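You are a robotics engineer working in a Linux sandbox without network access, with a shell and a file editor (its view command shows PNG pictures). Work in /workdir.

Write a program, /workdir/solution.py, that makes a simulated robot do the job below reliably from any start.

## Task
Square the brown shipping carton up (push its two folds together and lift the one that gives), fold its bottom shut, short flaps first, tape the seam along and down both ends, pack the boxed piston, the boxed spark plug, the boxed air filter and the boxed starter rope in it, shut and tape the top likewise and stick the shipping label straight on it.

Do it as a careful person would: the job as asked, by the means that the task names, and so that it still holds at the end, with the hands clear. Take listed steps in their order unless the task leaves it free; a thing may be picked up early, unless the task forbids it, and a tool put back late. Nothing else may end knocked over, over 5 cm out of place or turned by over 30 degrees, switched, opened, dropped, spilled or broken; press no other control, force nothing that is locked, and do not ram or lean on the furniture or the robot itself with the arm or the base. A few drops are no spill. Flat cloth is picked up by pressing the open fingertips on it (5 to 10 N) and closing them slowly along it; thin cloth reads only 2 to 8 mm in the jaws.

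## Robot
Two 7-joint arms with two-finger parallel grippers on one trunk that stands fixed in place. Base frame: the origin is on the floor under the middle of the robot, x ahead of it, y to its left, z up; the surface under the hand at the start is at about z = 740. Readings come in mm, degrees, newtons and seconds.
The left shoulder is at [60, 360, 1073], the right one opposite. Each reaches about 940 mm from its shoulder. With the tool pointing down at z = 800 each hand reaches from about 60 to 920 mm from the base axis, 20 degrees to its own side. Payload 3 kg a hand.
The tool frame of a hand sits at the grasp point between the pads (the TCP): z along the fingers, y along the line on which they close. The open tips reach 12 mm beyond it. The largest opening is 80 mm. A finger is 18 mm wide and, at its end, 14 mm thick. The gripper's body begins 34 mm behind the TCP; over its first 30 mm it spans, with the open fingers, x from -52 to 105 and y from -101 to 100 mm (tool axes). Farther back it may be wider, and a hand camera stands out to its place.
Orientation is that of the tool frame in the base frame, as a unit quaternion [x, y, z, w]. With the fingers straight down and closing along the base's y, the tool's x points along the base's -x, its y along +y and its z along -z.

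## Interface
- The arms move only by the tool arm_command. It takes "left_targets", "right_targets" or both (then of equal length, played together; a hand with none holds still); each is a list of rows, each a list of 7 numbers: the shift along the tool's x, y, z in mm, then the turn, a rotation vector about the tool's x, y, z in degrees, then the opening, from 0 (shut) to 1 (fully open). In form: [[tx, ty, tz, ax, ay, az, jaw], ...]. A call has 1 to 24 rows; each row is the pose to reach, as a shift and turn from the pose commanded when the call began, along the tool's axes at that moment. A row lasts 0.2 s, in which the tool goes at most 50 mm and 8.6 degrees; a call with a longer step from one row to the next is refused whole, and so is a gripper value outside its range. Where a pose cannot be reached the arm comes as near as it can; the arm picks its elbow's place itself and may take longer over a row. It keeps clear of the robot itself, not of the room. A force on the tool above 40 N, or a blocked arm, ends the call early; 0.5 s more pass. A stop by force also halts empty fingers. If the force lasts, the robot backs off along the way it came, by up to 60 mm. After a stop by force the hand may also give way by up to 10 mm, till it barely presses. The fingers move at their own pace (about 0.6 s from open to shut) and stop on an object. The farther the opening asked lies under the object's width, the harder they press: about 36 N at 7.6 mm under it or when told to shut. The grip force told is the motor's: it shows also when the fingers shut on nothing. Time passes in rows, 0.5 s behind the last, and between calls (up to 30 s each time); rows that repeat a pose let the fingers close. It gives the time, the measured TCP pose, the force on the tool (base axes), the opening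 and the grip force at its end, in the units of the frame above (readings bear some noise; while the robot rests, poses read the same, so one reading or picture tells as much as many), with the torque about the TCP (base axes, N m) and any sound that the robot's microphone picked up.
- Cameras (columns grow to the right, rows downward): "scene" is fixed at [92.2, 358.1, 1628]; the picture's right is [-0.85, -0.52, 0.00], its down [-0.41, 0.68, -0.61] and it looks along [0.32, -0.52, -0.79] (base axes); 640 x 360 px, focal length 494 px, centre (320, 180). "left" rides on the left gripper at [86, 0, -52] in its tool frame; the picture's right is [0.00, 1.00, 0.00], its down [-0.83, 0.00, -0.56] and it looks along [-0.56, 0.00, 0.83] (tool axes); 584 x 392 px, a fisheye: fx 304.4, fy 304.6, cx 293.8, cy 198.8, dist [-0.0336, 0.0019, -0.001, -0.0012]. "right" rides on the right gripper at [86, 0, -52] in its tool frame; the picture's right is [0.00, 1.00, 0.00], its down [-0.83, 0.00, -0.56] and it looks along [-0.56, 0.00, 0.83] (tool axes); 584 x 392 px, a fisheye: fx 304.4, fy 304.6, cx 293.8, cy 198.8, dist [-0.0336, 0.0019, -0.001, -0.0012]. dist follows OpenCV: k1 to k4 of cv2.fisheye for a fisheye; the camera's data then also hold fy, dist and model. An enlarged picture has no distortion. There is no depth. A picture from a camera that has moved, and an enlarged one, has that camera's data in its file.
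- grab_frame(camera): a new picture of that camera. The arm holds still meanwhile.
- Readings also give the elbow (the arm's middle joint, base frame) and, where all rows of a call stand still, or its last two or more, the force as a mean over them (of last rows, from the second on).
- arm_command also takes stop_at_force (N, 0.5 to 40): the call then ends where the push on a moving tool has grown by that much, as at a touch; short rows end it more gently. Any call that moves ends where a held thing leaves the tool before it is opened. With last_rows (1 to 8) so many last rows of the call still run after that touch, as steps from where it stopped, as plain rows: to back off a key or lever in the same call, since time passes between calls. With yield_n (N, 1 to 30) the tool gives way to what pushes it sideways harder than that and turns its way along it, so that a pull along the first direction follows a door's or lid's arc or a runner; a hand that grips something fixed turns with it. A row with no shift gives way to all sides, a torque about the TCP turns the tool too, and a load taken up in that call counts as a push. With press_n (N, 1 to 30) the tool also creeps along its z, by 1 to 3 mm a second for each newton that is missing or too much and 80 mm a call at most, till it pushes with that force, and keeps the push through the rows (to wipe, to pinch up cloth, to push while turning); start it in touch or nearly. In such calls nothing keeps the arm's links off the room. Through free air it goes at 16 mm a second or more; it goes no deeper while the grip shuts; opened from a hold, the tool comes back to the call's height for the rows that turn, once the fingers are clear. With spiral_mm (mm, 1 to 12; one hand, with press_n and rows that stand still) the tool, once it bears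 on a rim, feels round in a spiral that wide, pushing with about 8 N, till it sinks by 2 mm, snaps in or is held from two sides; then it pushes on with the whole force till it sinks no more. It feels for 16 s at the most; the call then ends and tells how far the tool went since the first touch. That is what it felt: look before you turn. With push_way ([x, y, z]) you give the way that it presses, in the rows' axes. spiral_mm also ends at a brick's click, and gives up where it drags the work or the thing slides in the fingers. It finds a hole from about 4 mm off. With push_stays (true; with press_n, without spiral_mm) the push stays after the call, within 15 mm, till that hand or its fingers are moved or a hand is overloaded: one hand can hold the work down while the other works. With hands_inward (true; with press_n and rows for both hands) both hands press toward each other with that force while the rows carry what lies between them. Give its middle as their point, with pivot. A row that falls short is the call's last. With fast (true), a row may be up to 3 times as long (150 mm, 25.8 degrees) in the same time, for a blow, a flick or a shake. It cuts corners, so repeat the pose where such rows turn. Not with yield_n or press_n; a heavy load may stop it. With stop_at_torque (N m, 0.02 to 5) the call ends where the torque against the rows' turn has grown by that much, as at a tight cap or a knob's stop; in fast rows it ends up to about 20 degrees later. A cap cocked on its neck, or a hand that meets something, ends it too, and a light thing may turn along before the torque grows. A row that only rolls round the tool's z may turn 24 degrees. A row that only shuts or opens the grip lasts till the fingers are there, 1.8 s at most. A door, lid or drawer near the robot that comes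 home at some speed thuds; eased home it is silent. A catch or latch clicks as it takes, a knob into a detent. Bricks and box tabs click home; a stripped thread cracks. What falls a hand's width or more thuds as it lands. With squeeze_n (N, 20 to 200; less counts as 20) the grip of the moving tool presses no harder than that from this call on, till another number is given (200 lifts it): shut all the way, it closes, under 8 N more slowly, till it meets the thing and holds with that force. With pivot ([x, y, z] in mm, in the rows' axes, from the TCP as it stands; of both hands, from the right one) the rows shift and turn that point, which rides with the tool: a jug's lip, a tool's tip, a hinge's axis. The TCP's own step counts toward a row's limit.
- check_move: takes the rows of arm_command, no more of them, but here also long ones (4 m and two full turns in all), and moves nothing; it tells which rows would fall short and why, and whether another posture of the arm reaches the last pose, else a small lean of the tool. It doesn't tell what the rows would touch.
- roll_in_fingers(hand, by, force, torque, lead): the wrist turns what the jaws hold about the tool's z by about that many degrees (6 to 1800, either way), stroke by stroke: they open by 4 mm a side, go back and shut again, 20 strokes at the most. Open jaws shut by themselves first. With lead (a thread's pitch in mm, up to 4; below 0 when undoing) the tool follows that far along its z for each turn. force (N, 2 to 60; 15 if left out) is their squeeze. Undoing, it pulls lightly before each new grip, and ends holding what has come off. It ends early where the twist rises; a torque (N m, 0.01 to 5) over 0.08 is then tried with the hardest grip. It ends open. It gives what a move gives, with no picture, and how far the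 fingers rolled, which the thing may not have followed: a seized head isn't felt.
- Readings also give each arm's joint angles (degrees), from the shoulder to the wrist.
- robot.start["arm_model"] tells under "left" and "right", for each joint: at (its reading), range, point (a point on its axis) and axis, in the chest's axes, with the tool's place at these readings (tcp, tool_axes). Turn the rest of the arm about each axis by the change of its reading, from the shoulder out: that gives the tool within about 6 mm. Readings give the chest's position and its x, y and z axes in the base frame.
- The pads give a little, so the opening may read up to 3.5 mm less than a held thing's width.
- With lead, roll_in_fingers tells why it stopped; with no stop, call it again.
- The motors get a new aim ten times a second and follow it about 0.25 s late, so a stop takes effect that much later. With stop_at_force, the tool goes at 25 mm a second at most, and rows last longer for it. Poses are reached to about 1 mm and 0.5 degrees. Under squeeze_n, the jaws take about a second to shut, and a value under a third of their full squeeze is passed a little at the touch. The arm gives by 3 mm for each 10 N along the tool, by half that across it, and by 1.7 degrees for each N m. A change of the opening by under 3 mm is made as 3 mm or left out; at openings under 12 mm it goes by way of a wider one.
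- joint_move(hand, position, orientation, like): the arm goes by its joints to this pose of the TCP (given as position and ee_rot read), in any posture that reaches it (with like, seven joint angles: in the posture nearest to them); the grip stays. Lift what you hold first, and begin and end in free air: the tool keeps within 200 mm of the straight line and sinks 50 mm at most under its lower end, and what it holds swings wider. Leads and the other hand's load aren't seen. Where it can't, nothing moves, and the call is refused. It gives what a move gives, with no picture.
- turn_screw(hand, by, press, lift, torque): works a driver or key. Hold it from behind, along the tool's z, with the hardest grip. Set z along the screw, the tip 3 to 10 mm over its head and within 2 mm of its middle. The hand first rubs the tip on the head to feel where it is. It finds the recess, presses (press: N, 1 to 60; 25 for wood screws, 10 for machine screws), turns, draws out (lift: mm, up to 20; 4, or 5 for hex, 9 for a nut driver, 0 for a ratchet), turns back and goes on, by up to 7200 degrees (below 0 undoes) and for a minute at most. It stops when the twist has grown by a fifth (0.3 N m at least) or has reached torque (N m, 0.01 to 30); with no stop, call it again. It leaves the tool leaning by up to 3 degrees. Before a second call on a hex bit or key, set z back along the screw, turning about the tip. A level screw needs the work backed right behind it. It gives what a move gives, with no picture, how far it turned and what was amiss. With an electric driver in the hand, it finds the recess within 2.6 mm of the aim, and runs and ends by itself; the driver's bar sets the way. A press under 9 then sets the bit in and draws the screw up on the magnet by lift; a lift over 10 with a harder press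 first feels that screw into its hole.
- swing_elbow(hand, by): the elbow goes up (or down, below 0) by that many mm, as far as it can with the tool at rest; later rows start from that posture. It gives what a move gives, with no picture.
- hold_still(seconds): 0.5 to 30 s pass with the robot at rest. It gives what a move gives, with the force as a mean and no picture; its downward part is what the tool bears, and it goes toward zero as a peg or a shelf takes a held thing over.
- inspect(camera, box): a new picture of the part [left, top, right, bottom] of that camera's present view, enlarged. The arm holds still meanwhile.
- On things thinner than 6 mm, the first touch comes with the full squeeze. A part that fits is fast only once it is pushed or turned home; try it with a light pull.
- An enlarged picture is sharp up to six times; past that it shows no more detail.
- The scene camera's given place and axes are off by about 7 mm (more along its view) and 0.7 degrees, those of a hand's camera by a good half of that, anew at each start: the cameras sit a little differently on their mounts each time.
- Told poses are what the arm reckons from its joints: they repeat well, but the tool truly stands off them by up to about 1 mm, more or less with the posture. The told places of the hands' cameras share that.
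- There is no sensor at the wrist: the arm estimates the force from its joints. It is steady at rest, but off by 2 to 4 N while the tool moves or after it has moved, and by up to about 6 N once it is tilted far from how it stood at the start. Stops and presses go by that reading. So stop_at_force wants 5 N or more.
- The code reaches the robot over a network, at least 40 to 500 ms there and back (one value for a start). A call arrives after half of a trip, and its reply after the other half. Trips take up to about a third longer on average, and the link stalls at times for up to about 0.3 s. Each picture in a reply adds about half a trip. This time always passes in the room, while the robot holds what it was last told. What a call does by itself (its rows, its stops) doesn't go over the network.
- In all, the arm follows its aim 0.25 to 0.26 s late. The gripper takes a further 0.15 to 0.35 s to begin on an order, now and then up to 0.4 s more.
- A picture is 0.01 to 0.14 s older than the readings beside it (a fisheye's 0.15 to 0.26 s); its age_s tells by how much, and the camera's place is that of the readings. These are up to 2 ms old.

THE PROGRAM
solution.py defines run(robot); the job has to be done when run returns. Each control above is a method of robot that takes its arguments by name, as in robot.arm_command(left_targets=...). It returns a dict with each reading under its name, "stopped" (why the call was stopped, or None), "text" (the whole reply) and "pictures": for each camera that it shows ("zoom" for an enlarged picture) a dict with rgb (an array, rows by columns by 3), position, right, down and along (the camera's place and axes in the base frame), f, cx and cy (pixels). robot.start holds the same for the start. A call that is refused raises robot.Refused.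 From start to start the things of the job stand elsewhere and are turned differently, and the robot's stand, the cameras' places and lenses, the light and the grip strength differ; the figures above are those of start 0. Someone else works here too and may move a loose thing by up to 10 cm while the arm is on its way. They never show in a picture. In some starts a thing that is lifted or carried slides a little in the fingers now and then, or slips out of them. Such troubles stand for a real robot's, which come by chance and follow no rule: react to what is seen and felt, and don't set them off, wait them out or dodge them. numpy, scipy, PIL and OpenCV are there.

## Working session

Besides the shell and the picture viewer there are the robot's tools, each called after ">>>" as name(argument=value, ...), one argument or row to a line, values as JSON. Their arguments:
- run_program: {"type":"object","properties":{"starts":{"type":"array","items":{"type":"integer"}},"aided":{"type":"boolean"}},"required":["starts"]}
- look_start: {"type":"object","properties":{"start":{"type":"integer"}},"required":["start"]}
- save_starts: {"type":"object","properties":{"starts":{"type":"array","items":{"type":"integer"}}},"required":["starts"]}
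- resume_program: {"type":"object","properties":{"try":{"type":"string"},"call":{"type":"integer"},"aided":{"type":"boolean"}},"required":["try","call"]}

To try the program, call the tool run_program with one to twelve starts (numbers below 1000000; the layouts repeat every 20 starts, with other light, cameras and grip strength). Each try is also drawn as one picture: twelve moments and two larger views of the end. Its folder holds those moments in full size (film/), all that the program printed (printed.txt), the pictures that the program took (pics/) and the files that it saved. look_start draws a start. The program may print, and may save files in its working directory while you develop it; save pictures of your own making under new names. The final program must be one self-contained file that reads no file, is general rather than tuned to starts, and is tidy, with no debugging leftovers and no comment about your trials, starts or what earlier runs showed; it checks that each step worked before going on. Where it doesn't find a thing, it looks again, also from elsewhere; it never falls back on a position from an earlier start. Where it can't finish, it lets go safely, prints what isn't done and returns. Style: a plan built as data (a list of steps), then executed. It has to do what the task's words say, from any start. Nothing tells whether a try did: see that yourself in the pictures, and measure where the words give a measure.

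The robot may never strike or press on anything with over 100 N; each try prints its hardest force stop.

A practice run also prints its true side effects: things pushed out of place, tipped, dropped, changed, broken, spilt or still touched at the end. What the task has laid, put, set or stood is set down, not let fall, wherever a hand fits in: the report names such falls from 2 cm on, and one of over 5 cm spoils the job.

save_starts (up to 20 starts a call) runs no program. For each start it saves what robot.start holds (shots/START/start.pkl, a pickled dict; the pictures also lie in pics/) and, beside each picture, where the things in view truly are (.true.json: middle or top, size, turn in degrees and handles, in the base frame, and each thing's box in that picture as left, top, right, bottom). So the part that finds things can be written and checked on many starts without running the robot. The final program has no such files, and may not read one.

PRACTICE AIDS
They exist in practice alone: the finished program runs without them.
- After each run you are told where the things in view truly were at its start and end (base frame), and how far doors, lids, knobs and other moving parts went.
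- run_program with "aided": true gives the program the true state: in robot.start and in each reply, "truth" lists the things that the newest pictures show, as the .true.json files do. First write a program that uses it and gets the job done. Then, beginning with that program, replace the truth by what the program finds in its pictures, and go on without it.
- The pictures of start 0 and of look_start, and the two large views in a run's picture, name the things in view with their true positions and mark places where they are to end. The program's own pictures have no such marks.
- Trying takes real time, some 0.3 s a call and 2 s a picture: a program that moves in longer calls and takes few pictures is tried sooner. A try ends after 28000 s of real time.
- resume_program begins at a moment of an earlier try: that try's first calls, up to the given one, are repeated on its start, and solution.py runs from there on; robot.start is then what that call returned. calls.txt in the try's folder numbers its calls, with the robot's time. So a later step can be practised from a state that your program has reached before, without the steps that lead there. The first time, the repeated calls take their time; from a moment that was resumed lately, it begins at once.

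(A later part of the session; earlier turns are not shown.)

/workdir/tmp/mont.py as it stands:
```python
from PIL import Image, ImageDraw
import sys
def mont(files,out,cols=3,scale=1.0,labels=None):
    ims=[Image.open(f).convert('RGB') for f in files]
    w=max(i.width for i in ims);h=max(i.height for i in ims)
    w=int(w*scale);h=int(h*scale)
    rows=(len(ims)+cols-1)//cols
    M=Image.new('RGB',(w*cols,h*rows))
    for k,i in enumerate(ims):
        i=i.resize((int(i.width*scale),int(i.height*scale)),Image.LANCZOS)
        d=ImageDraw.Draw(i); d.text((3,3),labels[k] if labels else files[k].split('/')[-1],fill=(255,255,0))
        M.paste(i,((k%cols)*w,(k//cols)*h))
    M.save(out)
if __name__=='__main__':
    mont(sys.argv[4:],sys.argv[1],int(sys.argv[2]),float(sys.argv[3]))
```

```bash
cd /workdir; sed -n 640,800p src/skills.py; cat src/plan.py; cat src/find.py
```

```text
    # ------------------------------------------------------------ taping

    def room_for_hand(self, *poses):
        return all(clearance([self.carton.box, self.things['leaflet']], hand_points(pose)) > 5 for pose in poses)

    def take_gun(self, side, gun, route):
        """Takes the gun in a posture from which the arm can go on along the route; returns where its red hub shows in the grip."""
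        hands, way = self.hands, gun_way(gun, side)
        require(self.room_for_hand(way[-1]), 'there is no room to take the tape gun')
        postures = hands.arms[side].best_posture(route, hands.joints(side))[0]
        require(postures is not None, 'the tape gun cannot be brought there')
        hands.ready(side, [*way, *way[::-1]], like=postures[0])
        self.grasp(side, way, 'tape gun', find_gun)
        hub = self.eyes.reds(side)
        self.pick_up(side, HANDLE_WIDTH)
        hands.arms[side].load = [(a @ GUN_GRIP, b @ GUN_GRIP, radius, n) for a, b, radius, n in GUN_RODS]
        return hub

    def move_gun(self, side, gun, goal):
        way = laying_over(goal.c) if gun.lean else gun_way(goal, side)
        self.take_gun(side, gun, way)
        self.held[side], self.things['tape gun'] = ('tape gun', way), goal
        self.put_back(side)

    def pass_gun(self):
        """With the left hand, lays the gun on a free spot where the right one can take it."""
        gun, obstacles = self.see('tape gun', 'left', find_gun), [*self.clutter(but='tape gun'), self.carton.box]
        require(not gun.lean, 'the tape gun lies upturned')

        def merit(goal):
            points = np.vstack([hand_points(gun_way(goal)[-1]), *(goal.part(*part).points() for part in PARTS['tape gun'])])
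            return min(15, clearance(obstacles, points)) - np.linalg.norm(goal.c - SHOULDER['right']) / 30

        spots = grid((self.edge + 90, self.edge + 300, 8), (-30, 120, 6), (gun.c[2], gun.c[2], 1))
        self.move_gun('left', gun, max((Thing(c, yaw, gun.size) for c in spots for yaw in (0, 20, 40, 60)), key=merit))

    def tip_gun(self, gun, home):
        """Pushes a gun that stands on its edge over onto a side, away from the table's rim."""
        hands, aside = self.hands, heading(gun.yaw + 90)
        aside *= np.sign((home.c - gun.c) @ aside + 60)
        first, last = (Pose(level(gun.c + k * aside, TABLE + 95 + TIP), tool_axes(-Z, -X), 0) for k in (-65, 30))
        require(self.room_for_hand(first, last), 'there is no room to tip the tape gun over')
        hands.ready('right', [first._replace(p=at_ease('right', first.p, HIGH)), first.by(100 * Z), first, last, last.by(100 * Z)])
        hands.go('right', first.by(100 * Z), first, speed=25)
        hands.go('right', last, speed=5)
        self.things['tape gun'] = home._replace(c=level(gun.c + 50 * aside - 73 * heading(gun.yaw), home.c[2]), yaw=gun.yaw)
        self.withdraw('right')

    def return_gun(self):
        """Sees that the gun lies where it was taken from; if not, it is tipped, turned over or passed as needed, and brought there."""
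        for _ in range(5 if 'tape gun' in self.homes else 0):
            gun, home = self.see('tape gun', 'right', find_gun), self.homes['tape gun']
            if gun.lean == 90:
                self.tip_gun(gun, home)
            elif gun.lean:
                self.move_gun('right', gun, home._replace(c=vec(self.edge + 150, SPARE_Y, home.c[2]), yaw=0))
            elif np.linalg.norm(gun.c - home.c) < 22 and abs(wrap(gun.yaw - home.yaw)) < 12:
                del self.homes['tape gun']
                break
            elif gun.c[1] > (130 if self.hands.ease('right', gun_way(gun)) > 8 else -100):
                self.pass_gun()
            else:
                if gun.c[1] < SPARE_Y + 45:         # the carton may stand in the gun's place
                    self.berthed(find_folded_carton, self.carton.c[2])
                self.move_gun('right', gun, home)

    def check_gun_back(self):
        require('tape gun' not in self.homes, 'the tape gun is not in its place')

    def hold_shut(self, carton, route, hub):
        """Brings the gun to the seam's first end and presses the long flaps down with the left hand."""
        hands = self.hands
        postures = hands.ready('right', route)
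        for pose in route[1:3]:
            hands.go('right', pose, speed=20)
            require((self.eyes.reds('right') & hub).sum() > .83 * hub.sum(), 'the tape gun has slid in the hand')
        above, flat, aside = straddling(carton, 35, 25), straddling(carton, 90), beside_seam(carton, 0)
        entry = above.by(200 * heading(148) + 60 * Z)       # beside the right arm, and well off its shoulder
        hands.ready('left', [entry, above, flat, flat, aside, aside], postures[[2, 2, 2, 4, 4, 5]])
        hands.go('left', above, speed=30)
        hands.trim('left')
        hands.go('left', *[straddling(carton, angle) for angle in (35, *range(42, 91, 6))], speed=4)
        require(hands.pose('left').p[2] - flat.p[2] < 10, 'the long flaps are jammed')
        hands.go('left', flat.by(-14 * Z), speed=2)
        require(-11 < hands.pose('left').p[2] - flat.p[2] < 4, 'the long flaps are not held flat')

    def bear(self, pose, normal, force, unloaded):
        """Eases the roller onto a face till it bears on it with this force; returns the shift that took."""
        hands, arm = self.hands, pose.R @ GUN_GRIP.T @ ROLLER / 1000
        compliance, weights = .25 + 18 * np.sum(np.cross(arm, normal) ** 2), vec(1, 18)[:, None]
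        wrenches = np.array([(weights * [axis, np.cross(arm, axis)]).ravel() for axis in np.eye(3)]).T
        shift = 0
        for _ in range(12):
            hands.go('right', pose.by(-shift * normal), speed=3)
            missing = force - normal @ np.linalg.lstsq(wrenches, (weights * (hands.wrench('right') - unloaded)).ravel())[0]
            if abs(missing) < force / 5:
                return -shift * normal
            shift += np.clip(missing * compliance, -3, 3)
        raise Trouble('the roller does not meet the carton')

    def roll_tape(self, carton):
        """Rolls the tape up the first end, along the seam and down the other end, and cuts it.

        On the first end the long gun prises the grip open, which bears short presses better than a steady push.
        """
        hands, roller, along = self.hands, partial(rolling, carton), carton.along
        hands.go('right', roller(-155, -LEG), speed=10)
        hands.trim('right')
        off = self.bear(roller(-142, -LEG), -along, 3, hands.wrench('right'))
        hands.heard.clear()
        presses = [(depth, height) for height in np.linspace(-LEG, -5, 5) for depth in (-143, -131)]
        hands.go('right', *[roller(*at).by(off) for at in (*presses, (-131, 12), (-129, 19))], speed=6)
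        require(hands.hears('rip'), 'the tape does not take on the carton')
        hands.go('right', roller(-114, 19), speed=4)
        off = self.bear(roller(-110, 13), Z, 9, hands.wrench('right')) + 4 * Z
        hands.go('right', roller(-100, 9).by(off), speed=4)
        require(hands.pose('right').jaw < HANDLE_WIDTH + 3, 'the roller is caught')
        hands.go('left', straddling(carton, 90, 25), beside_seam(carton, 25), beside_seam(carton, 6), speed=15, spin=6)
        hands.go('left', beside_seam(carton, -14), speed=2)
        hands.go('right', roller(-40, 9, 10).by(off), roller(112, 9, 10).by(off), speed=8)
        hands.go('right', *[roller(112, 9 - lean / 40, lean).by(off) for lean in (25, 40, 52, 63)], speed=8, spin=2.5)
        hands.go('right', *[roller(*at, 63).by(off) for at in ((124, 7), (134, 5), (143, -1), (147, -19), (143, -19))], speed=4)
        hands.trim('right')
        unloaded = hands.wrench('right')
        off = self.bear(roller(139, -19, 63), along, 6, unloaded)
        off += self.bear(roller(139, -34, 63).by(off), along, 6, unloaded)
        hands.go('right', roller(139, -LEG, 63).by(off), speed=4)
        hands.heard.clear()
        for lean in (50, 44, 41, 38, 35, 32):
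            hands.go('right', roller(128 + max(12, 26 * cos(lean) - 11 * sin(lean)), -LEG, lean).by(off), speed=3, spin=2)
            if hands.hears('snap'):
                break
        hands.go('right', roller(165, -LEG, lean), speed=5)
        hands.go('right', roller(200, 60, 25), speed=15)

    def tape(self, z):
        self.return_gun()
        carton = self.berthed(find_folded_carton, z)
        gun, route = self.see('tape gun', 'right', find_gun), gun_route(carton)
        require(not gun.lean, 'the tape gun lies upturned')
        hub = self.take_gun('right', gun, route)
        self.hold_shut(carton, route, hub)
        self.roll_tape(carton)
        self.withdraw('left')
        self.park('left')
        self.put_back('right')

    def check_taped(self, z):
        """Sees that the flaps stay shut, and that the tape runs along the seam and down both ends."""
        carton = self.see_carton(find_shut_carton, z)
        seam = taped_share(self.eyes.views['right'], carton.top - 110 * carton.along, 220 * carton.along, carton.across)
        require(seam > .8, 'the seam is not taped')
        for side, k in (('right', 1), ('left', -1)):
            end = carton.top + k * (LENGTH / 2 + BOARD) * carton.along
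            self.park(SIDES[side == 'left'])
            view = self.eyes.look(side, at_ease(side, end + k * 250 * carton.along, HIGH + 20), end)
            require(taped_share(view, end - 10 * Z, -28 * Z, carton.across) > .6, f'the tape does not run down the {side} end')

    # ------------------------------------------------------------ label


# ---------------------------------------------------------------- the plan

Step = namedtuple('Step', 'name action check vital', defaults=[True])
ATTEMPTS = 6


def shutting(end, z):
    flaps = ('first short', 'second short', 'first long', 'second long')
    return [*[Step(f'fold the {flap} {end} flap', partial(Job.fold, z=z, index=index), partial(Job.check_folded, z=z, index=index))
              for index, flap in enumerate(flaps)],
            Step(f'tape the {end}', partial(Job.tape, z=z), partial(Job.check_taped, z=z)),
            Step('have the tape gun back in its place', Job.return_gun, Job.check_gun_back, vital=False)]


PLAN = [
    Step('find the things', Job.survey, Job.check_found),
    Step('square the carton up', Job.square_up, Job.check_square),
    Step('stand the carton bottom up', Job.stand_up, partial(Job.check_standing, z=ON_FLAPS)),
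    *shutting('bottom', ON_FLAPS),
    Step('turn the carton upright', Job.turn_upright, partial(Job.check_standing, z=UPRIGHT)),
    *[Step(f'pack the {name}', partial(Job.pack, name=name), partial(Job.check_packed, name=name)) for name in BOXES],
    *shutting('top', UPRIGHT),
    Step('lay the label on', Job.lay_label, Job.label_on_carton),
    Step('press the label down', Job.press_label, Job.check_label),
    Step('clear the hands', Job.clear_hands, Job.check_clear),
]


def succeeds(job, name, deed):
    try:
        deed(job)
    except (Trouble, job.hands.robot.Refused) as trouble:
        print(f'Trying to {name}: {trouble}.')
        job.let_go()
        return False
    return True


def carry_out(job, step):
    """Tries the step till its check passes."""
    for _ in range(ATTEMPTS):
        succeeds(job, step.name, step.action)
        if job.held:
            break
        if succeeds(job, step.name, step.check):
            return True
    return False


def run(robot):
    job, undone = Job(robot), []
    for step in PLAN:
        if job.held or any(earlier.vital for earlier in undone) or not carry_out(job, step):
            undone.append(step)
    print('Not done: ' + '; '.join(step.name for step in undone) + '.' if undone else 'The carton is packed, taped and labelled.')
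# ---------------------------------------------------------------- finding things
# A finder takes views, a guess and how far from it to search; it returns the thing, or None if it is not sure.

def around(guess, reach):
    return [(middle - reach, middle + reach) for middle in guess.c[:2]]


def moved_to(thing, values):
    return thing._replace(c=vec(*values[:2], thing.c[2]), yaw=values[2])


def find_tube(views, guess, reach):
    """The carton before it is stood up: flat, or raised and lying on a long wall."""
    if reach > 60:
        guess = guess._replace(c=densest(views, around(guess, reach + 250), TABLE + 10, (brown, 90)))
    best = max(fit(views, tube_shape, [*guess.c[:2], guess.yaw, skew], [min(reach, 70)] * 2 + [reach / 3, span], brown)
               for skew, span in ((-88, .1), (-45, 23), (0, 22)))
    x, y, yaw, skew = best.values
    return Carton(vec(x, y, TABLE + BOARD + WIDTH / 2 * cos(skew)), yaw, skew) if best.edges > .2 and best.paint > .8 else None


def find_carton(views, guess, reach):
    """The standing carton; the last of the guess' folded flaps may be at any angle."""
    def attempt(middles, spans):
        return fit(views, partial(carton_shape, guess.c[2]), [*guess.c[:2], guess.yaw, 0, *middles], [reach, reach, 4 + reach / 5, 8, *spans], brown, SOFT)

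    earlier = guess.flaps[:-1]
    options = [attempt(earlier, [12] * len(earlier))]
    if guess.flaps:
        options.append(attempt([*earlier, 62], [12] * len(earlier) + [52]))
    best = max(options)
    return moved_to(guess, best.values)._replace(skew=best.values[3], flaps=tuple(best.values[4:])) if best.edges > .2 and best.paint > .7 else None


def find_shut_carton(views, guess, reach):
    best = fit(views, lambda *values: carton_shape(guess.c[2], *values, 90, 90, 90, 90), [*guess.c[:2], guess.yaw, 0], [reach, reach, 4 + reach / 5, 5], brown, SOFT)
    return moved_to(guess, best.values)._replace(skew=best.values[3]) if best.edges > .13 and best.paint > .7 else None


def find_folded_carton(views, guess, reach):
    """The carton with all upper flaps folded, whether the long ones have sprung back or not."""
    return find_carton(views, guess, reach) or find_shut_carton(views, guess, reach)


def find_standing_gun(views, guess, reach):
    """The roll of a tape gun that stands on its edge, turned the way the gun points."""
    region, orange = around(guess, reach + 100), hued(298, .6)
    handle, roll = densest(views, region, TABLE + 30, (hued(354, .2), 40)), densest(views, region, TABLE + 85, (orange, 25))
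    solid = showing(views, orange)(roll + grid((-18, 18, 7), (-18, 18, 7), (0, 0, 1))).mean() > .7
    return Thing(roll, yaw_of(roll - handle), guess.size, 90) if solid and 100 < np.linalg.norm(roll - handle) < 180 else None


def find_gun(views, guess, reach):
    """The tape gun, lying on either side or standing on its edge."""
    hub = densest(views, around(guess, reach + 100), TABLE + 55, (hued(354, .2), 25), (hued(300, .3), 40))
    handle, red, options = grid((-107, 3, 12), (-4, 4, 2), (-16, -16, 1)), showing(views, hued(354, .2)), [guess]
    for lean, offset in ((0, HUB), (180, HUB + 22 * Y)):
        guns = [Thing(hub - turn(Z, yaw) @ (offset * (1, cos(lean), 1)), yaw, guess.size, lean) for yaw in range(-180, 180, 4)]
        options.append(max(guns, key=lambda gun: red(gun.c + handle @ turn(Z, gun.yaw).T).mean()))
    fits = [(fit(views, partial(gun_shape, gun.lean), [*gun.c[:2], gun.yaw], [20, 20, 8]), gun) for gun in options]
    best, gun = max(fits, key=lambda found: found[0].edges)
    return Thing(vec(*best.values[:2], TABLE + 29), best.values[2], guess.size, gun.lean) if best.edges > .4 else find_standing_gun(views, guess, reach)


def find_box(name, views, guess, reach):
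    """One of the boxed parts, lying on any of its faces."""
    size, *colour = BOXES[name]
    if reach < 60:
        options, span = [guess], [reach, reach, 15]
    else:
        middle = densest(views, around(guess, reach), TABLE + 30, (hued(*colour), 14))
        faces = {round(size[order[2]] / 10): size[order] for order in ([1, 2, 0], [0, 2, 1], [0, 1, 2])}
        options, span = [Thing(level(middle, TABLE + sides[2] / 2), 0, sides) for sides in faces.values()], [size.max() / 2 + 8] * 2 + [95]
    fits = [(fit(views, partial(box_shape, box), [*box.c[:2], box.yaw], span, not_wooden), box) for box in options]
    best, box = max(fits, key=lambda found: found[0].edges + .06 * (found[1].size[2] == size[2]))
    return moved_to(box, best.values) if best.edges > .3 and best.paint > .45 else None


def find_label(views, guess, reach):
    """The label; found afresh, it lies on its feeder, which is toward its own y."""
    span = [reach, reach, 15]
    if reach > 60:
        guess, span = guess._replace(c=densest(views, around(guess, reach), guess.c[2], (white, 25), (dark, 35))), [45, 45, 95]
    best = fit(views, partial(box_shape, guess), [*guess.c[:2], guess.yaw], span, white)
    label = moved_to(guess, best.values)
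    if reach > 60:
        rim = grid((-45, 45, 9), (64, 78, 3), (0, 0, 1))
        label = max(label, label._replace(yaw=label.yaw + 180), key=lambda way: showing(views, dark)(way.c + rim @ way.axes.T).mean())
    return label if best.edges > .4 and best.paint > .3 else None


def find_leaflet(views, guess, reach):
    best = fit(views, partial(box_shape, guess), [*guess.c[:2], guess.yaw], [reach / 2, reach, 25], grey)
    return moved_to(guess, best.values) if best.edges > .3 else None


def taped_share(view, start, run, across):
    """Along how much of a run there is a strip that is glossier than the card on both its sides, or of another tint."""
    stations = start + np.linspace(0, 1, 12)[:, None, None] * run
    strip, *beside = (view.at(view.tone, stations + np.linspace(a, b, 5)[:, None] * across).mean(1) for a, b in ((-12, 12), (-56, -40), (40, 56)))
    contrast = np.linalg.norm(np.maximum(strip - np.array(beside), [0, -np.inf, -np.inf]) * [1, 2, 1], axis=-1).min(0)
    return (contrast > .09).mean()


def gapes(view, carton):
    """Whether the view goes down into the shade of an open carton, rather than onto shut flaps."""
    spots = level(carton.c, TABLE + WALL + FLAP) + grid((-105, 105, 15), (-70, 70, 11), (0, 0, 1)) @ turn(Z, carton.yaw).T
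    return showing([view], shaded)(spots).mean() > .5


def shows_inside(view, carton, name):
    """Whether the view shows this box's colour in the open carton."""
    spots = carton.c + grid((-105, 105, 43), (-70, 70, 29), (0, 0, 1)) @ turn(Z, carton.yaw).T
    return showing([view], hued(*BOXES[name][1:]))(spots).mean() > .008


def find_table_edge(views):
    plan = floor_plan((120, 600), (-700, 400), TABLE, 2)
    wood = showing(views, wooden)(plan).mean(1)
    return plan[np.argmax(np.convolve(wood, [1, 1, 2, 3, 0, -3, -2, -1, -1], 'valid')) + 4, 0, 0]


class Eyes:
    """Takes pictures with the hands' cameras."""

    def __init__(self, robot, hands):
        self.robot, self.hands = robot, hands
        self.mounts = {side: np.zeros(3) for side in SIDES}
        self.views = {}

    def view(self, side):
        """What the camera shows from where the hand is."""
        self.robot.hold_still(seconds=.5)
        picture = self.robot.grab_frame(camera=side)['pictures'][side]
        self.views[side] = View(picture, self.mounts[side], self.hands.pose(side).jaw)
        return self.views[side]

    def reds(self, side):
        """Where the camera shows red ahead of the fingers."""
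        rgb = self.robot.grab_frame(camera=side)['pictures'][side]['rgb']
        hue, saturation, _ = cv2.split(cv2.cvtColor(cv2.GaussianBlur(rgb[:280], (0, 0), 2), cv2.COLOR_RGB2HSV))
        return ((hue < 8) | (hue > 165)) & (saturation > 50)

    def look(self, side, eye, target, down=X):
        self.hands.ready(side, [looking(eye, target, down)])
        return self.view(side)

    def scan(self, side):
        """Views of one hand's half of the table; the first two, turned against each other, show how the camera sits."""
        k = 1 if side == 'left' else -1
        middle, wide, outer = vec(500, k * 280, TABLE), vec(560, k * 200, TABLE), vec(660, 170, TABLE) if k > 0 else vec(560, -490, TABLE)
        views = [self.look(side, level(middle, HIGH), middle, heading(yaw)) for yaw in (70, -70)]
        views += [self.look(side, level(wide - 120 * X, 1260), wide), self.look(side, level(outer - 80 * X, HIGH), outer)]
        self.mounts[side] = calibrate(views)
        self.hands.ready(side, [PARKED[side]])
        return [View(view.picture, self.mounts[side]) for view in views]

    def viewpoints(self, side, target, height):
        """Views of the target, one after the other: from above, then from elsewhere."""
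        for offset in (vec(-50, 0, 0), vec(-90, 130, 0), vec(-90, -130, 0)):
            try:
                yield self.look(side, at_ease(side, target + offset, height), target)
            except Trouble as trouble:
                print(f'No view from there: {trouble}.')

    def find(self, name, side, finder, guess, reach=30, height=1220):
        """Looks for a thing where it is expected, then farther afield and from elsewhere."""
        views = []
        for view in self.viewpoints(side, guess.c, height):
            views.append(view)
            thing = finder([view], guess, reach)
            if not thing or abs(thing.c - guess.c)[:2].max() > .9 * reach:
                thing = finder(views[-2:], guess, max(reach, 150)) or thing
            if thing:
                return thing
        raise Trouble(f'the {name} is not to be seen')
```

```bash
cd /workdir; d=runs/109_start1207; ls $d $d/film; cat $d/printed.txt; sed -n 28,75p $d/calls.txt | cut -c1-220; cat tmp/x1207.py; cat runs/110_start1207/log.txt | tail -60 | cut -c1-220
```

```text
runs/109_start1207:
calls.txt
film
film.png
pics
printed.txt
solution.py

runs/109_start1207/film:
00_0s.png
01_27s.png
02_56s.png
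03_74s.png
04_99s.png
05_126s.png
06_160s.png
07_204s.png
08_258s.png
09_307s.png
10_384s.png
11_463s.png
Trying to square the carton up: stopped in row 3 (left hand): the force on the tool passed its limit at 40 N (the readings are from after the stop); the commanded pose is now the measured one.
Trying to square the carton up: the carton does not stay square.
Trying to square the carton up: the carton does not stay square.
Trying to square the carton up: the carton does not stay square.
Trying to square the carton up: the carton does not stay square.
Trying to square the carton up: the carton does not stay square.
Trying to square the carton up: the left arm has no posture for this.
Trying to stand the carton bottom up: the right arm has no posture for this.
Trying to stand the carton bottom up: the carton has not been turned.
Trying to stand the carton bottom up: the right arm has no posture for this.
Trying to stand the carton bottom up: the carton has not been turned.
Trying to stand the carton bottom up: the right arm has no posture for this.
Trying to stand the carton bottom up: the carton has not been turned.
Trying to stand the carton bottom up: the right arm has no posture for this.
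Trying to stand the carton bottom up: the carton has not been turned.
Trying to stand the carton bottom up: the right arm has no posture for this.
Trying to stand the carton bottom up: the carton has not been turned.
Trying to stand the carton bottom up: the right arm has no posture for this.
Trying to stand the carton bottom up: the carton has not been turned.
Not done: stand the carton bottom up; fold the first short bottom flap; fold the second short bottom flap; fold the first long bottom flap; fold the second long bottom flap; tape the bottom; have the tape gun back in its place; turn the carton upright; pack the piston; pack the spark plug; pack the air filter; pack the starter rope; fold the first short top flap; fold the second short top flap; fold the first long top flap; fold the second long top flap; tape the top; have the tape gun back in its place; lay the label on; press the label down; clear the hands.
28 48.5 s hold_still
29 48.7 s grab_frame
30 56.1 s arm_command
31 60.0 s arm_command
32 62.8 s arm_command
33 63.9 s arm_command
34 65.1 s arm_command
35 67.0 s arm_command
36 68.7 s arm_command
37 70.0 s arm_command
38 74.0 s arm_command
39 77.1 s arm_command
40 80.3 s arm_command
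41 81.5 s hold_still
42 81.6 s grab_frame
43 85.6 s arm_command
44 88.5 s joint_move
45 90.5 s arm_command
46 93.2 s arm_command
47 94.4 s arm_command
48 95.7 s arm_command
49 97.0 s arm_command
50 99.3 s arm_command
51 101.5 s arm_command
52 107.0 s arm_command
53 111.9 s arm_command
54 113.0 s arm_command
55 115.3 s arm_command
56 119.4 s arm_command
57 121.6 s arm_command
58 123.9 s arm_command
59 125.8 s arm_command
60 128.3 s arm_command
61 131.3 s arm_command
62 134.4 s arm_command
63 136.9 s arm_command
64 138.1 s hold_still
65 138.3 s grab_frame
66 141.6 s arm_command
67 144.1 s arm_command
68 145.2 s hold_still
69 145.4 s grab_frame
70 152.3 s arm_command
71 155.1 s joint_move
72 156.4 s arm_command
73 159.1 s arm_command
74 160.3 s arm_command
75 161.6 s arm_command
ATTEMPTS = 3
_mv = Hands.move
def move2(self, *a, **k):
    try: return _mv(self, *a, **k)
    finally:
        f = sys._getframe(1)
        while f.f_code.co_name in ('go', 'both', 'shift', 'set_jaw', 'move'): f = f.f_back
        if f.f_code.co_name == 'square_up' and f.f_lineno - f.f_code.co_firstlineno >= 16:
            rep = self.robot._r.grab_frame(camera='scene'); log('      T', f.f_lineno - f.f_code.co_firstlineno, angles(truth(rep)))
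_move, Hands.move = _move, move2
  . #7 ready+24 | l z1026 d[ 0.2 -0.5  0.1] F[ 0.6  0.6 -1.1] w80.0 | qr [12,-3,5,104,6,100,17]
  . #10 ready+24 | l z1026 d[ 0.1 -0.2  0. ] F[0.4 0.4 0. ] w80.0 | r z1050 d[-0.5  0.7  0.8] F[ 0.  -1.   1.2] w80.0 | qr [-3,6,-10,112,-4,84,-12]
  . #13 ready+24 | l z1026 d[ 0.1 -0.1  0. ] F[ 0.   0.  -0.4] w80.0 | qr [-7,-28,-14,138,-7,71,-17]
  . #14 ready+24 | l z1039 d[0.4 0.  0.5] F[-0.3 -0.4  0.7] w80.0 | ql [-6,-5,-1,130,31,74,50]
   jm left [ 10.   3.  14. 120. -24.  84. -37.] like [24.  3.  1.]
  . #20 ready+24 | ql [7,-3,10,104,7,100,17]
  . #23 ready+24 | l z1050 d[ 0.3 -0.4  0.8] F[0.7 1.8 0.9] w80.0 | ql [8,27,10,82,2,93,17]
  . #26 ready+24 | ql [4,-33,4,142,3,71,6]
   v08 tube .30,.95/.14,.86/.24,.64 [ 630.7 -129.8] 270.2  skew -88 [] |  -90 0  2s
   v08 gun .72,1.00/.72,1.00/.40,1.00 [ 603.6 -476. ] 1.3 err [-3.9 -1.9] -0.7 1s
   v08 label .73,.94 [772.4 199.4] 269.8 err [ 2.4 -0.6] -0.2 0s
   v08 box piston .58,.89/.62,.93 [482.1 267. ] 3.0 err [0.1 0. ] -1.0 1s
   v08 box spark plug .09,.59/.37,.82 [602.4 363. ] -81.4 err [ 2.4 -1. ] 0.6 1s
   v08 box air filter .36,1.00/.49,.90/.57,.92 [567.  219.4] 4.8 err [ 1.  -1.6] -1.2 1s
   v08 box starter rope .23,1.00/.22,.88/.51,.97 [739.7 312.3] -14.2 err [ 3.7 -1.7] -0.2 1s
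   v08 leaflet .62,.33 [ 979.1 -180.5] 269.3  0s
== 1 square the carton up [42s] #26 real 46
  . #27 ready+24 | qr [10,10,9,82,9,107,19]
   v09 tube .33,1.00/.16,.89/.17,.81 [ 628.2 -130.8] 269.7  skew -88 [] |  -90 0  1s
  . #30 ready+24 | qr [2,2,8,108,0,71,-80]
  . #31 ready+24 | ql [23,2,12,107,0,71,-55]
  . #32 approach+5 | l z822 d[ 0.1 -0.1  0. ] F[-0.5 -0.7  0.1] w35.7 | r z822 d[-0.1  0.1  0.1] F[0.2 1.2 0. ] w36.1 | ql [27,44,10,92,-10,45,-50] | qr [3,28,6,122,-5,31,-77]
  . #33 make_room+13 | l z793 d[-0.1 -0.4  0.4] F[-0.3  0.   1.4] w35.7 | r z793 d[0.1 0.6 0.5] F[0.  1.6 0.2] w36.1 | ql [27,47,9,91,-10,43,-50] | qr [3,31,6,121,-6,28,-76]
  . #34 make_room+14 | l z768 d[ 0.2 -0.1 -0.2] F[ 0.8 -0.6 -1. ] w35.7 | r z768 d[-0.3  0.8  0. ] F[0.8 1.7 0.6] w36.1 | ql [27,50,9,90,-10,41,-49] | qr [4,35,5,120,-6,26,-76]
  . #35 make_room+15 | l z765 d[0.1 0.1 7.2] F[-2.9  3.6 11.6] w35.7 | r z765 d[0.  0.6 7.4] F[-5.   0.6 15.4] w36.3 | ql [27,51,9,90,-10,40,-50] | qr [4,35,5,120,-6,25,-76]
  . #36 make_room+17 | l z764 d[ 3.6 -0.1  6.9] F[3.2 1.8 9.4] w35.1 | r z765 d[3.5 0.4 7.6] F[ 5.6  0.5 13.6] w35.3 | ql [27,49,9,93,-11,38,-48] | qr [4,34,5,122,-7,24,-75]
  . #37 make_room+18 | l z773 d[0.5 0.2 0.8] F[-1.7  0.1 -1. ] w35.7 | r z773 d[-0.6  0.1  0.2] F[0.6 1.2 0.7] w36.1 | ql [27,48,9,94,-11,39,-48] | qr [4,32,6,123,-7,24,-75]
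  . #38 withdraw+1 | ql [21,2,15,108,0,71,-54] | qr [0,0,9,110,0,70,-80]
  . #39 ready+24 | ql [4,-33,4,142,3,71,7]
  . #40 ready+24 | qr [8,10,11,82,8,108,21]
   v10 tube .33,1.00/.15,.90/.14,.79 [ 616.  -130.4] 270.1  skew -88 [] |  -90 0  2s
  . #43 ready+24 | qr [-3,0,5,110,0,70,-87]
   jm left [ 45.   2. -20. 108.   1.  71. -65.] like [ 52.   2. -27.]
  . #45 ready+24 | ql [45,2,-20,108,1,71,-65]
  . #46 approach+5 | l z816 d[ 0.9  0.3 -0. ] F[-0.1 -0.3 -0.7] w35.7 | r z819 d[-0.5  0.4  0.3] F[-0.3  0.8  1.1] w36.1 | ql [38,34,-13,113,18,34,-77] | qr [2,26,0,124,-23,33,-67]
  . #47 square_up+10 | l z786 d[0.3 0.  0.4] F[0.1 0.9 1.4] w35.7 | r z788 d[-0.3 -0.4 -0.4] F[0.  1.  0.5] w36.1 | ql [37,38,-11,112,19,31,-78] | qr [2,30,-1,123,-25,29,-66]
  . #48 square_up+11 | l z768 d[-0.2  0.   0.2] F[ 1.4 -0.9  0.9] w35.7 | r z770 d[-0.3 -0.2 -0.3] F[0.8 1.  0.6] w36.1 | ql [38,40,-12,111,21,30,-79] | qr [3,33,-1,122,-25,28,-65]
  . #49 square_up+12 | l z756 d[ 0.6 -0.3  0.6] F[ 0.1 -0.2  0. ] w35.7 | r z759 d[-0.1  0.5  0.4] F[-0.3  2.1  0.7] w36.1 | ql [37,41,-11,110,21,29,-80] | qr [3,34,-2,122,-26,27,-65]
  . #50 square_up+13 | l z756 d[ 2.2 10.1  0.4] F[-1.5 21.4  2.3] w35.7 | r z759 d[ -0.7 -10.1   0.4] F[ -0.3 -18.8   1.5] w36.1 | ql [38,42,-12,109,20,30,-78] | qr [4,34,-2,122,-26,27,-63]
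  . #51 square_up+14 | l z756 d[ 2.3 10.   0.4] F[-0.1 21.2  1.6] w35.7 | r z773 d[ -0.4 -10.3  -0.4] F[ -0.9 -19.5   0.1] w36.1 | ql [38,42,-12,109,20,30,-78] | qr [4,32,-1,122,-26,29,-63]
  . #53 square_up+16 | l z758 d[0.9 2.3 0.2] F[-1.9  6.8 -1.3] w35.7 | r z926 d[0.8 0.  6. ] F[-1.  -4.7 12.2] w36.1 | ql [15,50,20,101,46,21,-105] | qr [22,22,-4,114,-46,68,-45]
      T 16 [617.0, -178.0, 747.0] -90 3 lw=90
  . #54 square_up+17 | l z778 d[-0.  -0.5  0.4] F[-0.7 -0.1  0.4] w35.7 | r z923 d[-0.   1.2  2.9] F[-1.  -2.6  7.3] w36.1 | ql [14,46,20,104,46,22,-105]
      T 17 [617.0, -177.0, 742.0] -90 0 lw=89
  . #55 withdraw+1 | r z923 d[0.1 1.2 2.8] F[-0.4 -2.5  6.4] w36.1 | ql [24,2,6,107,0,71,-59]
  . #56 ready+24 | r z923 d[0.1 1.4 2.6] F[-0.5 -2.   6.4] w36.1 | ql [9,-33,0,142,0,71,9]
  . #57 square_up+20 | r z885 d[-0.2  1.7  1.3] F[0.1 1.8 2.7] w36.1 | qr [27,32,0,104,-41,74,-40]
      T 20 [617.0, -177.0, 742.0] -90 0 lw=129 rw=129
  . #58 square_up+21 | r z872 d[0. 0. 0.] F[-0.5  0.5  2.9] w36.1 | qr [28,34,1,102,-41,74,-39]
      T 21 [618.0, -176.0, 742.0] -90 0 lw=135 rw=135
  . #59 square_up+22 | r z923 d[ 0.2 -1.3 -0.5] F[-0.4 -0.5 -0.1] w36.1 | qr [23,24,-3,112,-45,71,-44]
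      T 22 [618.0, -176.0, 742.0] -90 0 lw=98
  . #60 square_up+23 | r z959 d[ 0.2 -0.2  0.2] F[ 0.2  0.8 -0.2] w36.1 | qr [22,19,-3,114,-45,72,-47]
      T 23 [618.0, -176.0, 742.0] -90 0 lw=80
  . #61 square_up+24 | r z989 d[-0.2  0.1  0.4] F[-1.3  1.1  0.3] w36.1 | qr [20,15,-5,116,-47,71,-51]
      T 24 [618.0, -176.0, 742.0] -90 0 lw=79
  . #62 withdraw+1 | qr [14,0,-5,109,-1,70,-81]
  . #63 ready+24 | qr [18,12,-4,79,9,111,16]
   v11 tube .09,.89/.30,.72/.41,.95 [ 618.6 -188.4] 269.7 err [0.8 3.4] -0.3 skew -15 [] |  -90 0 lw=79 rw=79 2s
== end [151s] real 159
```

```bash
cd /workdir; sed -n 200,436p src/core.py
```

```text
        model, chest = start['arm_model'][side], vec(*start['chest position'])
        self.at = vec(*model['at'])
        self.low, self.high = np.array(model['range'], float).T
        self.points = np.array(model['point']) + chest
        self.axes = np.array([unit(vec(*axis)) for axis in model['axis']])
        self.tcp, self.R = vec(*model['tcp']) + chest, np.array(model['tool_axes']).T
        self.forearm = (self.points[4] - self.points[3]) @ self.axes[4]
        self.load = []                  # rods (from, to, radius, balls) of what the hand carries, in its frame
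        self.obstacles = []             # tall things on the table

    def forward(self, Q):
        R, shift, points, axes = np.tile(np.eye(3), (len(Q), 1, 1)), 0, [], []
        for i in range(7):
            points.append(R @ self.points[i] + shift)
            axes.append(R @ self.axes[i])
            R = R @ Rotation.from_rotvec(np.radians(Q[:, i:i + 1] - self.at[i]) * self.axes[i]).as_matrix()
            shift = points[-1] - R @ self.points[i]
        return R @ self.tcp + shift, R @ self.R, np.stack(points, 1), np.stack(axes, 1)

    def pose(self, posture):
        p, R, *_ = self.forward(posture[None])
        return Pose(p[0], R[0], 0)

    def step(self, Q, pose, damping=1e-5):
        p, R, points, axes = self.forward(Q)
        error = np.c_[(pose.p - p) / 1000, Rotation.from_matrix(pose.R @ R.transpose(0, 2, 1)).as_rotvec()]
        J = np.concatenate([np.cross(axes, p[:, None] - points) / 1000, axes], 2)
        change = np.degrees(J @ np.linalg.solve(J.transpose(0, 2, 1) @ J + damping * np.eye(6), error[..., None]))[..., 0]
        size = abs(change).max(1)
        return Q + change * np.minimum(1, 25 / (size + 1e-9))[:, None], size

    def balls(self, Q):
        """The links and the load as balls: (posture, ball, [x, y, z, radius])."""
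        p, R, points, axes = self.forward(Q)
        rods = [(points[:, 1], points[:, 2], 68, 5), (points[:, 3] - 40 * axes[:, 3], points[:, 3] + 40 * axes[:, 3], 60, 2),
                (points[:, 4] - self.forearm * axes[:, 4], points[:, 4], 60, 7),
                (points[:, 4] - 45 * axes[:, 5], points[:, 4] + 45 * axes[:, 5], 55, 2)]
        rods += [(p + R @ a, p + R @ b, radius, n) for a, b, radius, n in HAND_RODS + self.load]
        return np.stack([np.c_[a + k * (b - a), np.full(len(Q), radius)] for a, b, radius, n in rods for k in np.linspace(0, 1, n)], 1)

    def room(self, balls):
        """Margin to the room's wall and the obstacles."""
        centres, radii = balls[..., :3], balls[..., 3]
        return np.min([LEFT_BOUND - centres[..., 1] - radii] + [thing.distances(centres) - radii + 16 for thing in self.obstacles], (0, 2)) / 2

    def comfort(self, Q, other):
        """Margin to joint ends, a tight elbow, singular postures, table, mast, room and the other arm's balls."""
        balls = self.balls(Q)
        centres, radii = balls[..., :3], balls[0, :, 3]
        elbow, wrist = centres[:, 5:7].mean(1), centres[:, 14:16]
        folded = self.high[3] + 11 * np.minimum(0, sin(Q[:, 4])) * abs(sin(Q[:, 2]))
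        margins = [np.minimum(Q - self.low, self.high - Q).min(1), 1.5 * (folded - Q[:, 3]), Q[:, 5] - 3,
                   1 + np.hypot(Q[:, 1], abs(Q[:, 2]) - 90) / 2, (elbow[:, 2] - 1020) / 4, (wrist[..., 2].min(1) - 820) / 2,
                   (np.hypot(centres[..., 0], centres[..., 1]) - radii - 60).min(1) / 3, self.room(balls)]
        if other is not None:
            apart = cdist(centres.reshape(-1, 3), other[:, :3]).reshape(len(Q), len(radii), -1) - radii[:, None] - other[:, 3]
            margins.append(apart.min((1, 2)) / 2)
        return np.min(margins, 0)

    def follow(self, Q, path, others):
        """Postures at the path's poses, with the least and the mean comfort on the way."""
        trace, margins = [Q], [self.comfort(Q, others[0])]
        for a, b, before, after in zip(path, path[1:], others, others[1:]):
            n = steps_between(a, b, 25, 6)
            for k, pose in enumerate(a.toward(b, n), 1):
                Q, size = self.step(Q, pose)
                Q, rest = self.step(Q, pose)
                other = None if before is None or after is None else before + (after - before) * k / n
                margins.append(np.min([self.comfort(Q, other), 45 - 1.2 * size, 40 - 10 * rest], 0))
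            trace.append(Q)
        return np.stack(trace, 1), np.min(margins, 0), np.mean(margins, 0)

    def best_posture(self, path, now, others=None, like=None):
        """The best way to follow the path, as postures at its poses, and the least comfort on it."""
        Q = np.random.default_rng(0).uniform([-70, -20, -70, 70, -130, 10, -190], [70, 50, 70, 160, 130, 150, 100], (120, 7))
        if like is not None:
            Q[::2, :3] += like[:3]
        for i in range(30):
            Q, size = self.step(Q, path[0], 1e-2 if i < 15 else 1e-5)
            Q = np.clip(Q, self.low, self.high)
        Q = Q[size < .1]
        if not len(Q):
            return None, -99
        traces, least, mean = self.follow(Q, path, others or [None] * len(path))
        least = np.min([least] + [self.room(self.balls(now + k * (Q - now))) for k in (.2, .4, .6, .8)], 0)
        far = abs(Q[:, 2]) + abs(Q - now).max(1) if like is None else 2 * abs(Q - like).sum(1)
        best = np.argmax(np.minimum(least, 22) + .05 * mean - .015 * far)
        return traces[best], least[best]


class Hands:
    """Moves the hands along poses given in the base frame."""

    def __init__(self, robot):
        self.robot, self.reply, self.heard = robot, robot.start, []
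        self.arms = {side: Arm(robot.start, side) for side in SIDES}
        self.aim = {side: self.pose(side) for side in SIDES}

    def pose(self, side):
        R = Rotation.from_quat(self.reply[side + '_ee_rot']).as_matrix()
        return Pose(vec(*self.reply[side + '_position']), R, self.reply[side + '_gripper_width'])

    def force(self, side):
        return vec(*self.reply[side + '_wrist_force'])

    def wrench(self, side):
        return np.array([self.reply[side + '_wrist_force'], self.reply[side + '_torque']])

    def joints(self, side):
        return vec(*self.reply[side + '_joint angles'])

    def hears(self, sound):
        return any(sound in line for line in self.heard)

    def adopt(self, side):
        self.aim[side] = self.pose(side).opened(self.aim[side].jaw)

    def trim(self, *sides):
        """In free air: takes up the small drift between where the hands were sent and where they are."""
        for side in sides:
            self.aim[side] = self.aim[side]._replace(p=self.pose(side).p)

    def move(self, speed=45, spin=8, touch=None, loose=False, **paths):
        """Plays the hands' paths together, at most `speed` mm and `spin` degrees a row.

        With `touch` (N) the move ends at a contact and tells so. With `loose` it goes on where
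        something leaves the fingers. Any other stop is Trouble.
        """
        sides = list(paths)
        rows, last = [], [self.aim[side] for side in sides]
        for poses in zip(*paths.values()):
            n = max(steps_between(a, b, speed, spin) for a, b in zip(last, poses))
            rows += zip(*(a.toward(b, n) for a, b in zip(last, poses)))
            last = poses
        while rows:
            starts = [self.aim[side] for side in sides]
            n = next((i for i, row in enumerate(rows[:24]) if any(a.gap(b)[1] > 150 for a, b in zip(starts, row))), 24)
            call, rows = rows[:n], rows[n:]
            args = {'stop_at_force': touch} if touch else {}
            for side, start, poses in zip(sides, starts, zip(*call)):
                args[side + '_targets'] = [np.r_[start.R.T @ (q.p - start.p), Rotation.from_matrix(start.R.T @ q.R).as_rotvec(degrees=True),
                                                 np.clip(q.jaw / 80, 0, 1)].tolist() for q in poses]
                self.aim[side] = poses[-1]
            self.reply = self.robot.arm_command(**args)
            self.heard += [line for line in self.reply['text'].splitlines() if 'heard' in line]
            why = self.reply['stopped'] or ('out of reach' if 'out of reach' in self.reply['text'] else None)
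            if why:
                for side in sides:
                    self.adopt(side)
                if touch and ('as much as was asked' in why or 'passed its limit' in why):
                    return True
                if not (loose and 'left the tool' in why):
                    raise Trouble(why)
                rest = [call[-1]] + rows
                return self.move(speed, spin, touch, loose, **dict(zip(sides, zip(*rest))))
        return False

    def go(self, side, *path, **options):
        return self.move(**{side: path}, **options)

    def both(self, *pairs, **options):
        return self.move(**dict(zip(SIDES, zip(*pairs))), **options)

    def shift(self, side, by, **options):
        return self.go(side, self.aim[side].by(by), **options)

    def set_jaw(self, side, jaw, rows=4):
        self.go(side, *[self.aim[side].opened(jaw)] * rows, loose=True)

    def wait(self, seconds):
        self.reply = self.robot.hold_still(seconds=seconds)

    def ease(self, side, path):
        """The margin with which the arm can follow the path from its best posture."""
        return self.arms[side].best_posture(path, self.joints(side))[1]

    def swing(self, side, pose, posture):
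        """Goes to the pose by the joints; tells whether the arm found a way."""
        try:
            self.reply = self.robot.joint_move(hand=side, position=pose.p.tolist(), like=posture.tolist(),
                                               orientation=Rotation.from_matrix(pose.R).as_quat().tolist())
        except self.robot.Refused:
            return False
        self.aim[side] = pose.opened(self.aim[side].jaw)
        if self.reply['stopped']:
            self.adopt(side)
            raise Trouble(self.reply['stopped'])
        return True

    def detour(self, side, path, postures, others):
        """Reaches the path where the arm finds no way to the first of the postures by itself:
        along its joints' line, in a posture nearer to the present one, or by way of its parking place."""
        arm, start, now = self.arms[side], self.aim[side], self.joints(side)
        between = now + np.outer((.25, .5, .75), postures[0] - now)
        vias = [via.at(max(via.p[2], min(start.p[2], path[0].p[2]))).opened(start.jaw) for via in map(arm.pose, between)]
        if arm.follow(now[None], [start, *vias], others[:1] * 4)[1][0] > 3:
            self.go(side, *vias, speed=30)
            if self.swing(side, path[0], postures[0]):
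                return postures
            traces, least, _ = arm.follow(self.joints(side)[None], [vias[-1], *path], others)
            if least[0] > 0:
                return traces[0, 1:]
        for _ in range(12):
            between = arm.step(between, path[0])[0]
        for trace, least, _ in zip(*arm.follow(between, path, others[1:])):
            if least > 3 and self.swing(side, path[0], trace[0]):
                return trace
        require(self.swing(side, PARKED[side].at(max(HIGH, path[0].p[2])), arm.at) and self.swing(side, path[0], postures[0]),
                f'the {side} arm finds no way there')
        return postures

    def ready(self, side, path, partner=None, like=None):
        """Brings a raised hand to the path's first pose, in a posture from which the arm can follow the rest.

        `partner` gives the other arm's postures along the path, if that moves too; `like` is a posture to keep near.
        Returns this arm's postures along the path.
        """
        other = SIDES[side == 'left']
        arm, now = self.arms[side], self.joints(side)
        standing = self.arms[other].balls(self.joints(other)[None])[0]
        others = [standing] * len(path) if partner is None else list(self.arms[other].balls(partner))
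        traces, least, _ = arm.follow(now[None], [self.aim[side], *path], [standing, *others])
        trace, direct = traces[0, 1:], least[0]
        if direct < 14 or like is not None:
            better, margin = arm.best_posture(path, now, others, now if arm.load else like)
            if max(direct, margin) < 0:
                raise Trouble(f'the {side} arm has no posture for this')
            if margin > (direct + 3 if like is None else 3):
                if self.swing(side, path[0], better[0]):
                    trace, reached = better, self.joints(side)
                    if arm.follow(reached[None], path, others)[1][0] < min(margin, 14) - 2:     # the arm ends a little off the posture asked for
                        self.swing(side, path[0], 2 * better[0] - reached)
                elif direct < 3:
                    trace = self.detour(side, path, better, [standing, *others])
        if abs(self.aim[side].jaw - path[0].jaw) > 1 or max(self.aim[side].gap(path[0])) > 2:
            self.go(side, path[0])
        return trace
```

```bash
cd /workdir; d=runs/109_start1207; ls $d/pics | head -40; python3 tmp/mont.py tmp/a.png 3 0.8 $d/film/02* $d/film/03* $d/film/04* $d/film/05* $d/film/06* $d/film/07*; src/mk 110_start1207 1 -l 1 -x tmp/x1207.py
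```

```text
000_left.json
000_left.png
000_right.json
000_right.png
000_scene.json
000_scene.png
003_right.json
003_right.png
007_right.json
007_right.png
011_right.json
011_right.png
014_right.json
014_right.png
019_left.json
019_left.png
023_left.json
023_left.png
027_left.json
027_left.png
030_left.json
030_left.png
036_right.json
036_right.png
054_right.json
054_right.png
085_right.json
085_right.png
090_right.json
090_right.png
120_right.json
120_right.png
124_right.json
124_right.png
152_right.json
152_right.png
156_right.json
156_right.png
180_right.json
180_right.png
resume 110_start1207 26
ok 1973 lines
```

View /workdir/tmp/a.png

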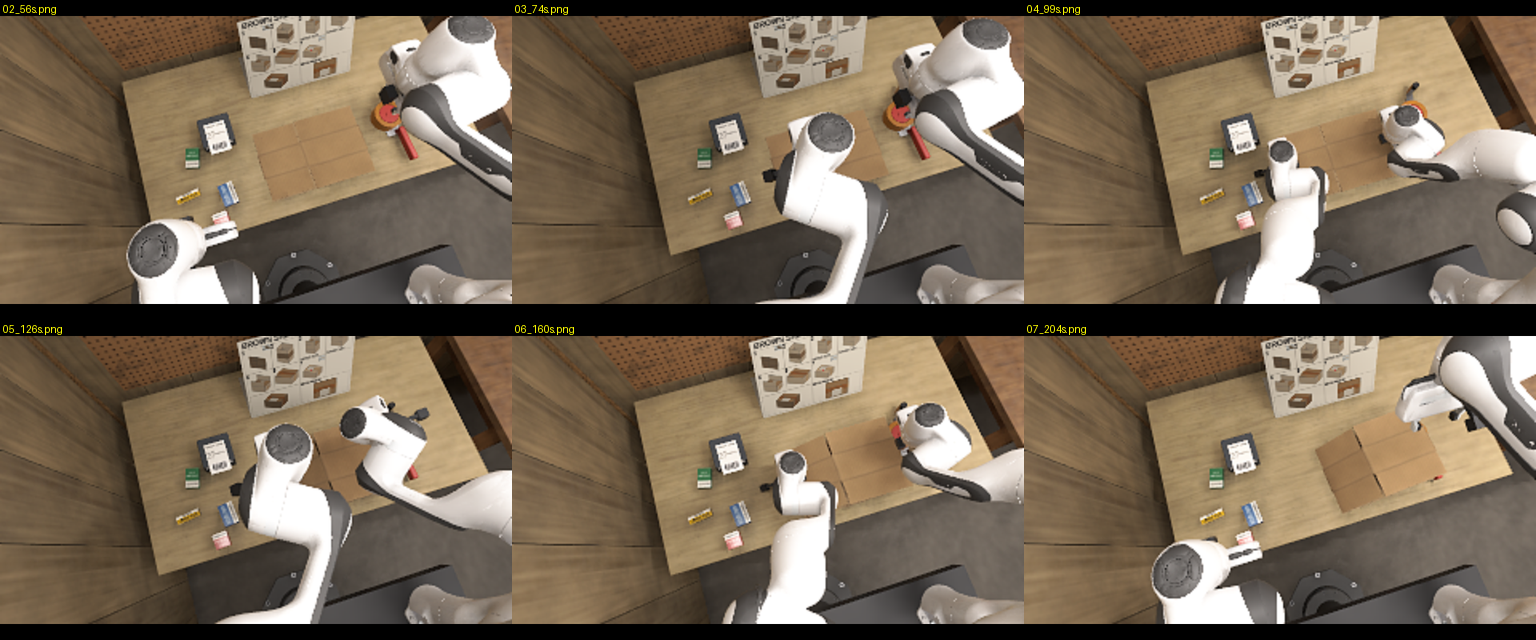

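>>> resume_program(
  try="109_start1207",
  call=40,
  aided=true,
)

```text
start 1207: the program ran to its end; ended at 151 s after 33 calls; force stops 0; side effects: none; picture: runs/111_start1207/film.png
truly, at the start (base frame, mm): brown shipping carton middle [630.0, -45.0, 742.0], turned -90.0 degrees; boxed piston middle [482.0, 267.0, 768.0], turned -86.0 degrees; brown shipping carton inside top [585.0, -45.0, 828.0], turned -90.0 degrees; boxed spark plug middle [600.0, 364.0, 753.0], turned -82.0 degrees; boxed air filter middle [566.0, 221.0, 757.0], turned -174.0 degrees; boxed starter rope middle [736.0, 314.0, 755.0], turned 76.0 degrees; shipping label middle [770.0, 200.0, 815.0], turned -90.0 degrees; brown shipping carton back wall middle [630.0, -215.0, 752.0], turned to 178.0 degrees (shut 90.0, open 0.0); brown shipping carton back top flap middle [724.0, -215.0, 752.0], turned to 0.0 degrees (shut 90.0, open 0.0); brown shipping carton back bottom flap middle [536.0, -215.0, 752.0], turned to 0.0 degrees (shut 90.0, open 0.0); brown shipping carton left wall middle [630.0, -10.0, 749.0], turned to 2.0 degrees (shut 90.0, open 0.0); brown shipping carton front top flap middle [724.0, -45.0, 742.0], turned to 0.0 degrees (shut 90.0, open 0.0); brown shipping carton front bottom flap middle [536.0, -45.0, 742.0], turned to 0.0 degrees (shut 90.0, open 0.0); brown shipping carton left top flap middle [720.0, -10.0, 749.0], turned to 0.0 degrees (shut 90.0, open 0.0); brown shipping carton left bottom flap middle [540.0, -10.0, 749.0], turned to 0.0 degrees (shut 90.0, open 0.0); label feeder middle [796.0, 200.0, 777.0], turned -90.0 degrees
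truly, at the end (base frame, mm): brown shipping carton middle [617.0, -175.0, 742.0], turned -90.0 degrees; boxed piston middle [482.0, 267.0, 768.0], turned -86.0 degrees; brown shipping carton inside top [572.0, -175.0, 828.0], turned -90.0 degrees; boxed spark plug middle [600.0, 364.0, 753.0], turned -82.0 degrees; boxed air filter middle [566.0, 221.0, 757.0], turned -174.0 degrees; boxed starter rope middle [736.0, 314.0, 755.0], turned 76.0 degrees; shipping label middle [770.0, 200.0, 815.0], turned -90.0 degrees; brown shipping carton back bottom flap middle [523.0, -205.0, 913.0], turned to 0.0 degrees (shut 90.0, open 0.0); brown shipping carton back wall middle [617.0, -206.0, 913.0], turned to 100.5 degrees (shut 90.0, open 0.0); brown shipping carton back top flap middle [710.0, -207.0, 913.0], turned to 0.0 degrees (shut 90.0, open 0.0); brown shipping carton left bottom flap middle [528.0, -68.0, 828.0], turned to 0.0 degrees (shut 90.0, open 0.0); brown shipping carton left wall middle [618.0, -69.0, 828.0], turned to 79.5 degrees (shut 90.0, open 0.0); brown shipping carton right bottom flap middle [526.0, -312.0, 827.0], turned to 0.0 degrees (shut 90.0, open 0.0); brown shipping carton right wall middle [616.0, -313.0, 827.0], turned to 79.5 degrees (shut 90.0, open 0.0); brown shipping carton left top flap middle [708.0, -70.0, 828.0], turned to 0.0 degrees (shut 90.0, open 0.0); brown shipping carton right top flap middle [706.0, -313.0, 827.0], turned to -0.0 degrees (shut 90.0, open 0.0)
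truly, parts that move: brown shipping carton back wall turns from 90 (shut) to 0 (open) degrees: 178 at the start, 45 to 178 on the way, 100.5 at the end; brown shipping carton back top flap turns from 90 (shut) to 0 (open) degrees: 0 at the start, 0 to 0 on the way, 0 at the end; brown shipping carton back bottom flap turns from 90 (shut) to 0 (open) degrees: 0 at the start, 0 to 0 on the way, 0 at the end; brown shipping carton left wall turns from 90 (shut) to 0 (open) degrees: 2 at the start, 2 to 135 on the way, 79.5 at the end; brown shipping carton front top flap turns from 90 (shut) to 0 (open) degrees: 0 at the start, 0 to 0.1 on the way, 0.1 at the end; brown shipping carton front bottom flap turns from 90 (shut) to 0 (open) degrees: 0 at the start, 0 to 0.1 on the way, 0.1 at the end; brown shipping carton left top flap turns from 90 (shut) to 0 (open) degrees: 0 at the start, 0 to 0 on the way, 0 at the end; brown shipping carton left bottom flap turns from 90 (shut) to 0 (open) degrees: 0 at the start, 0 to 0 on the way, 0 at the end
done
```

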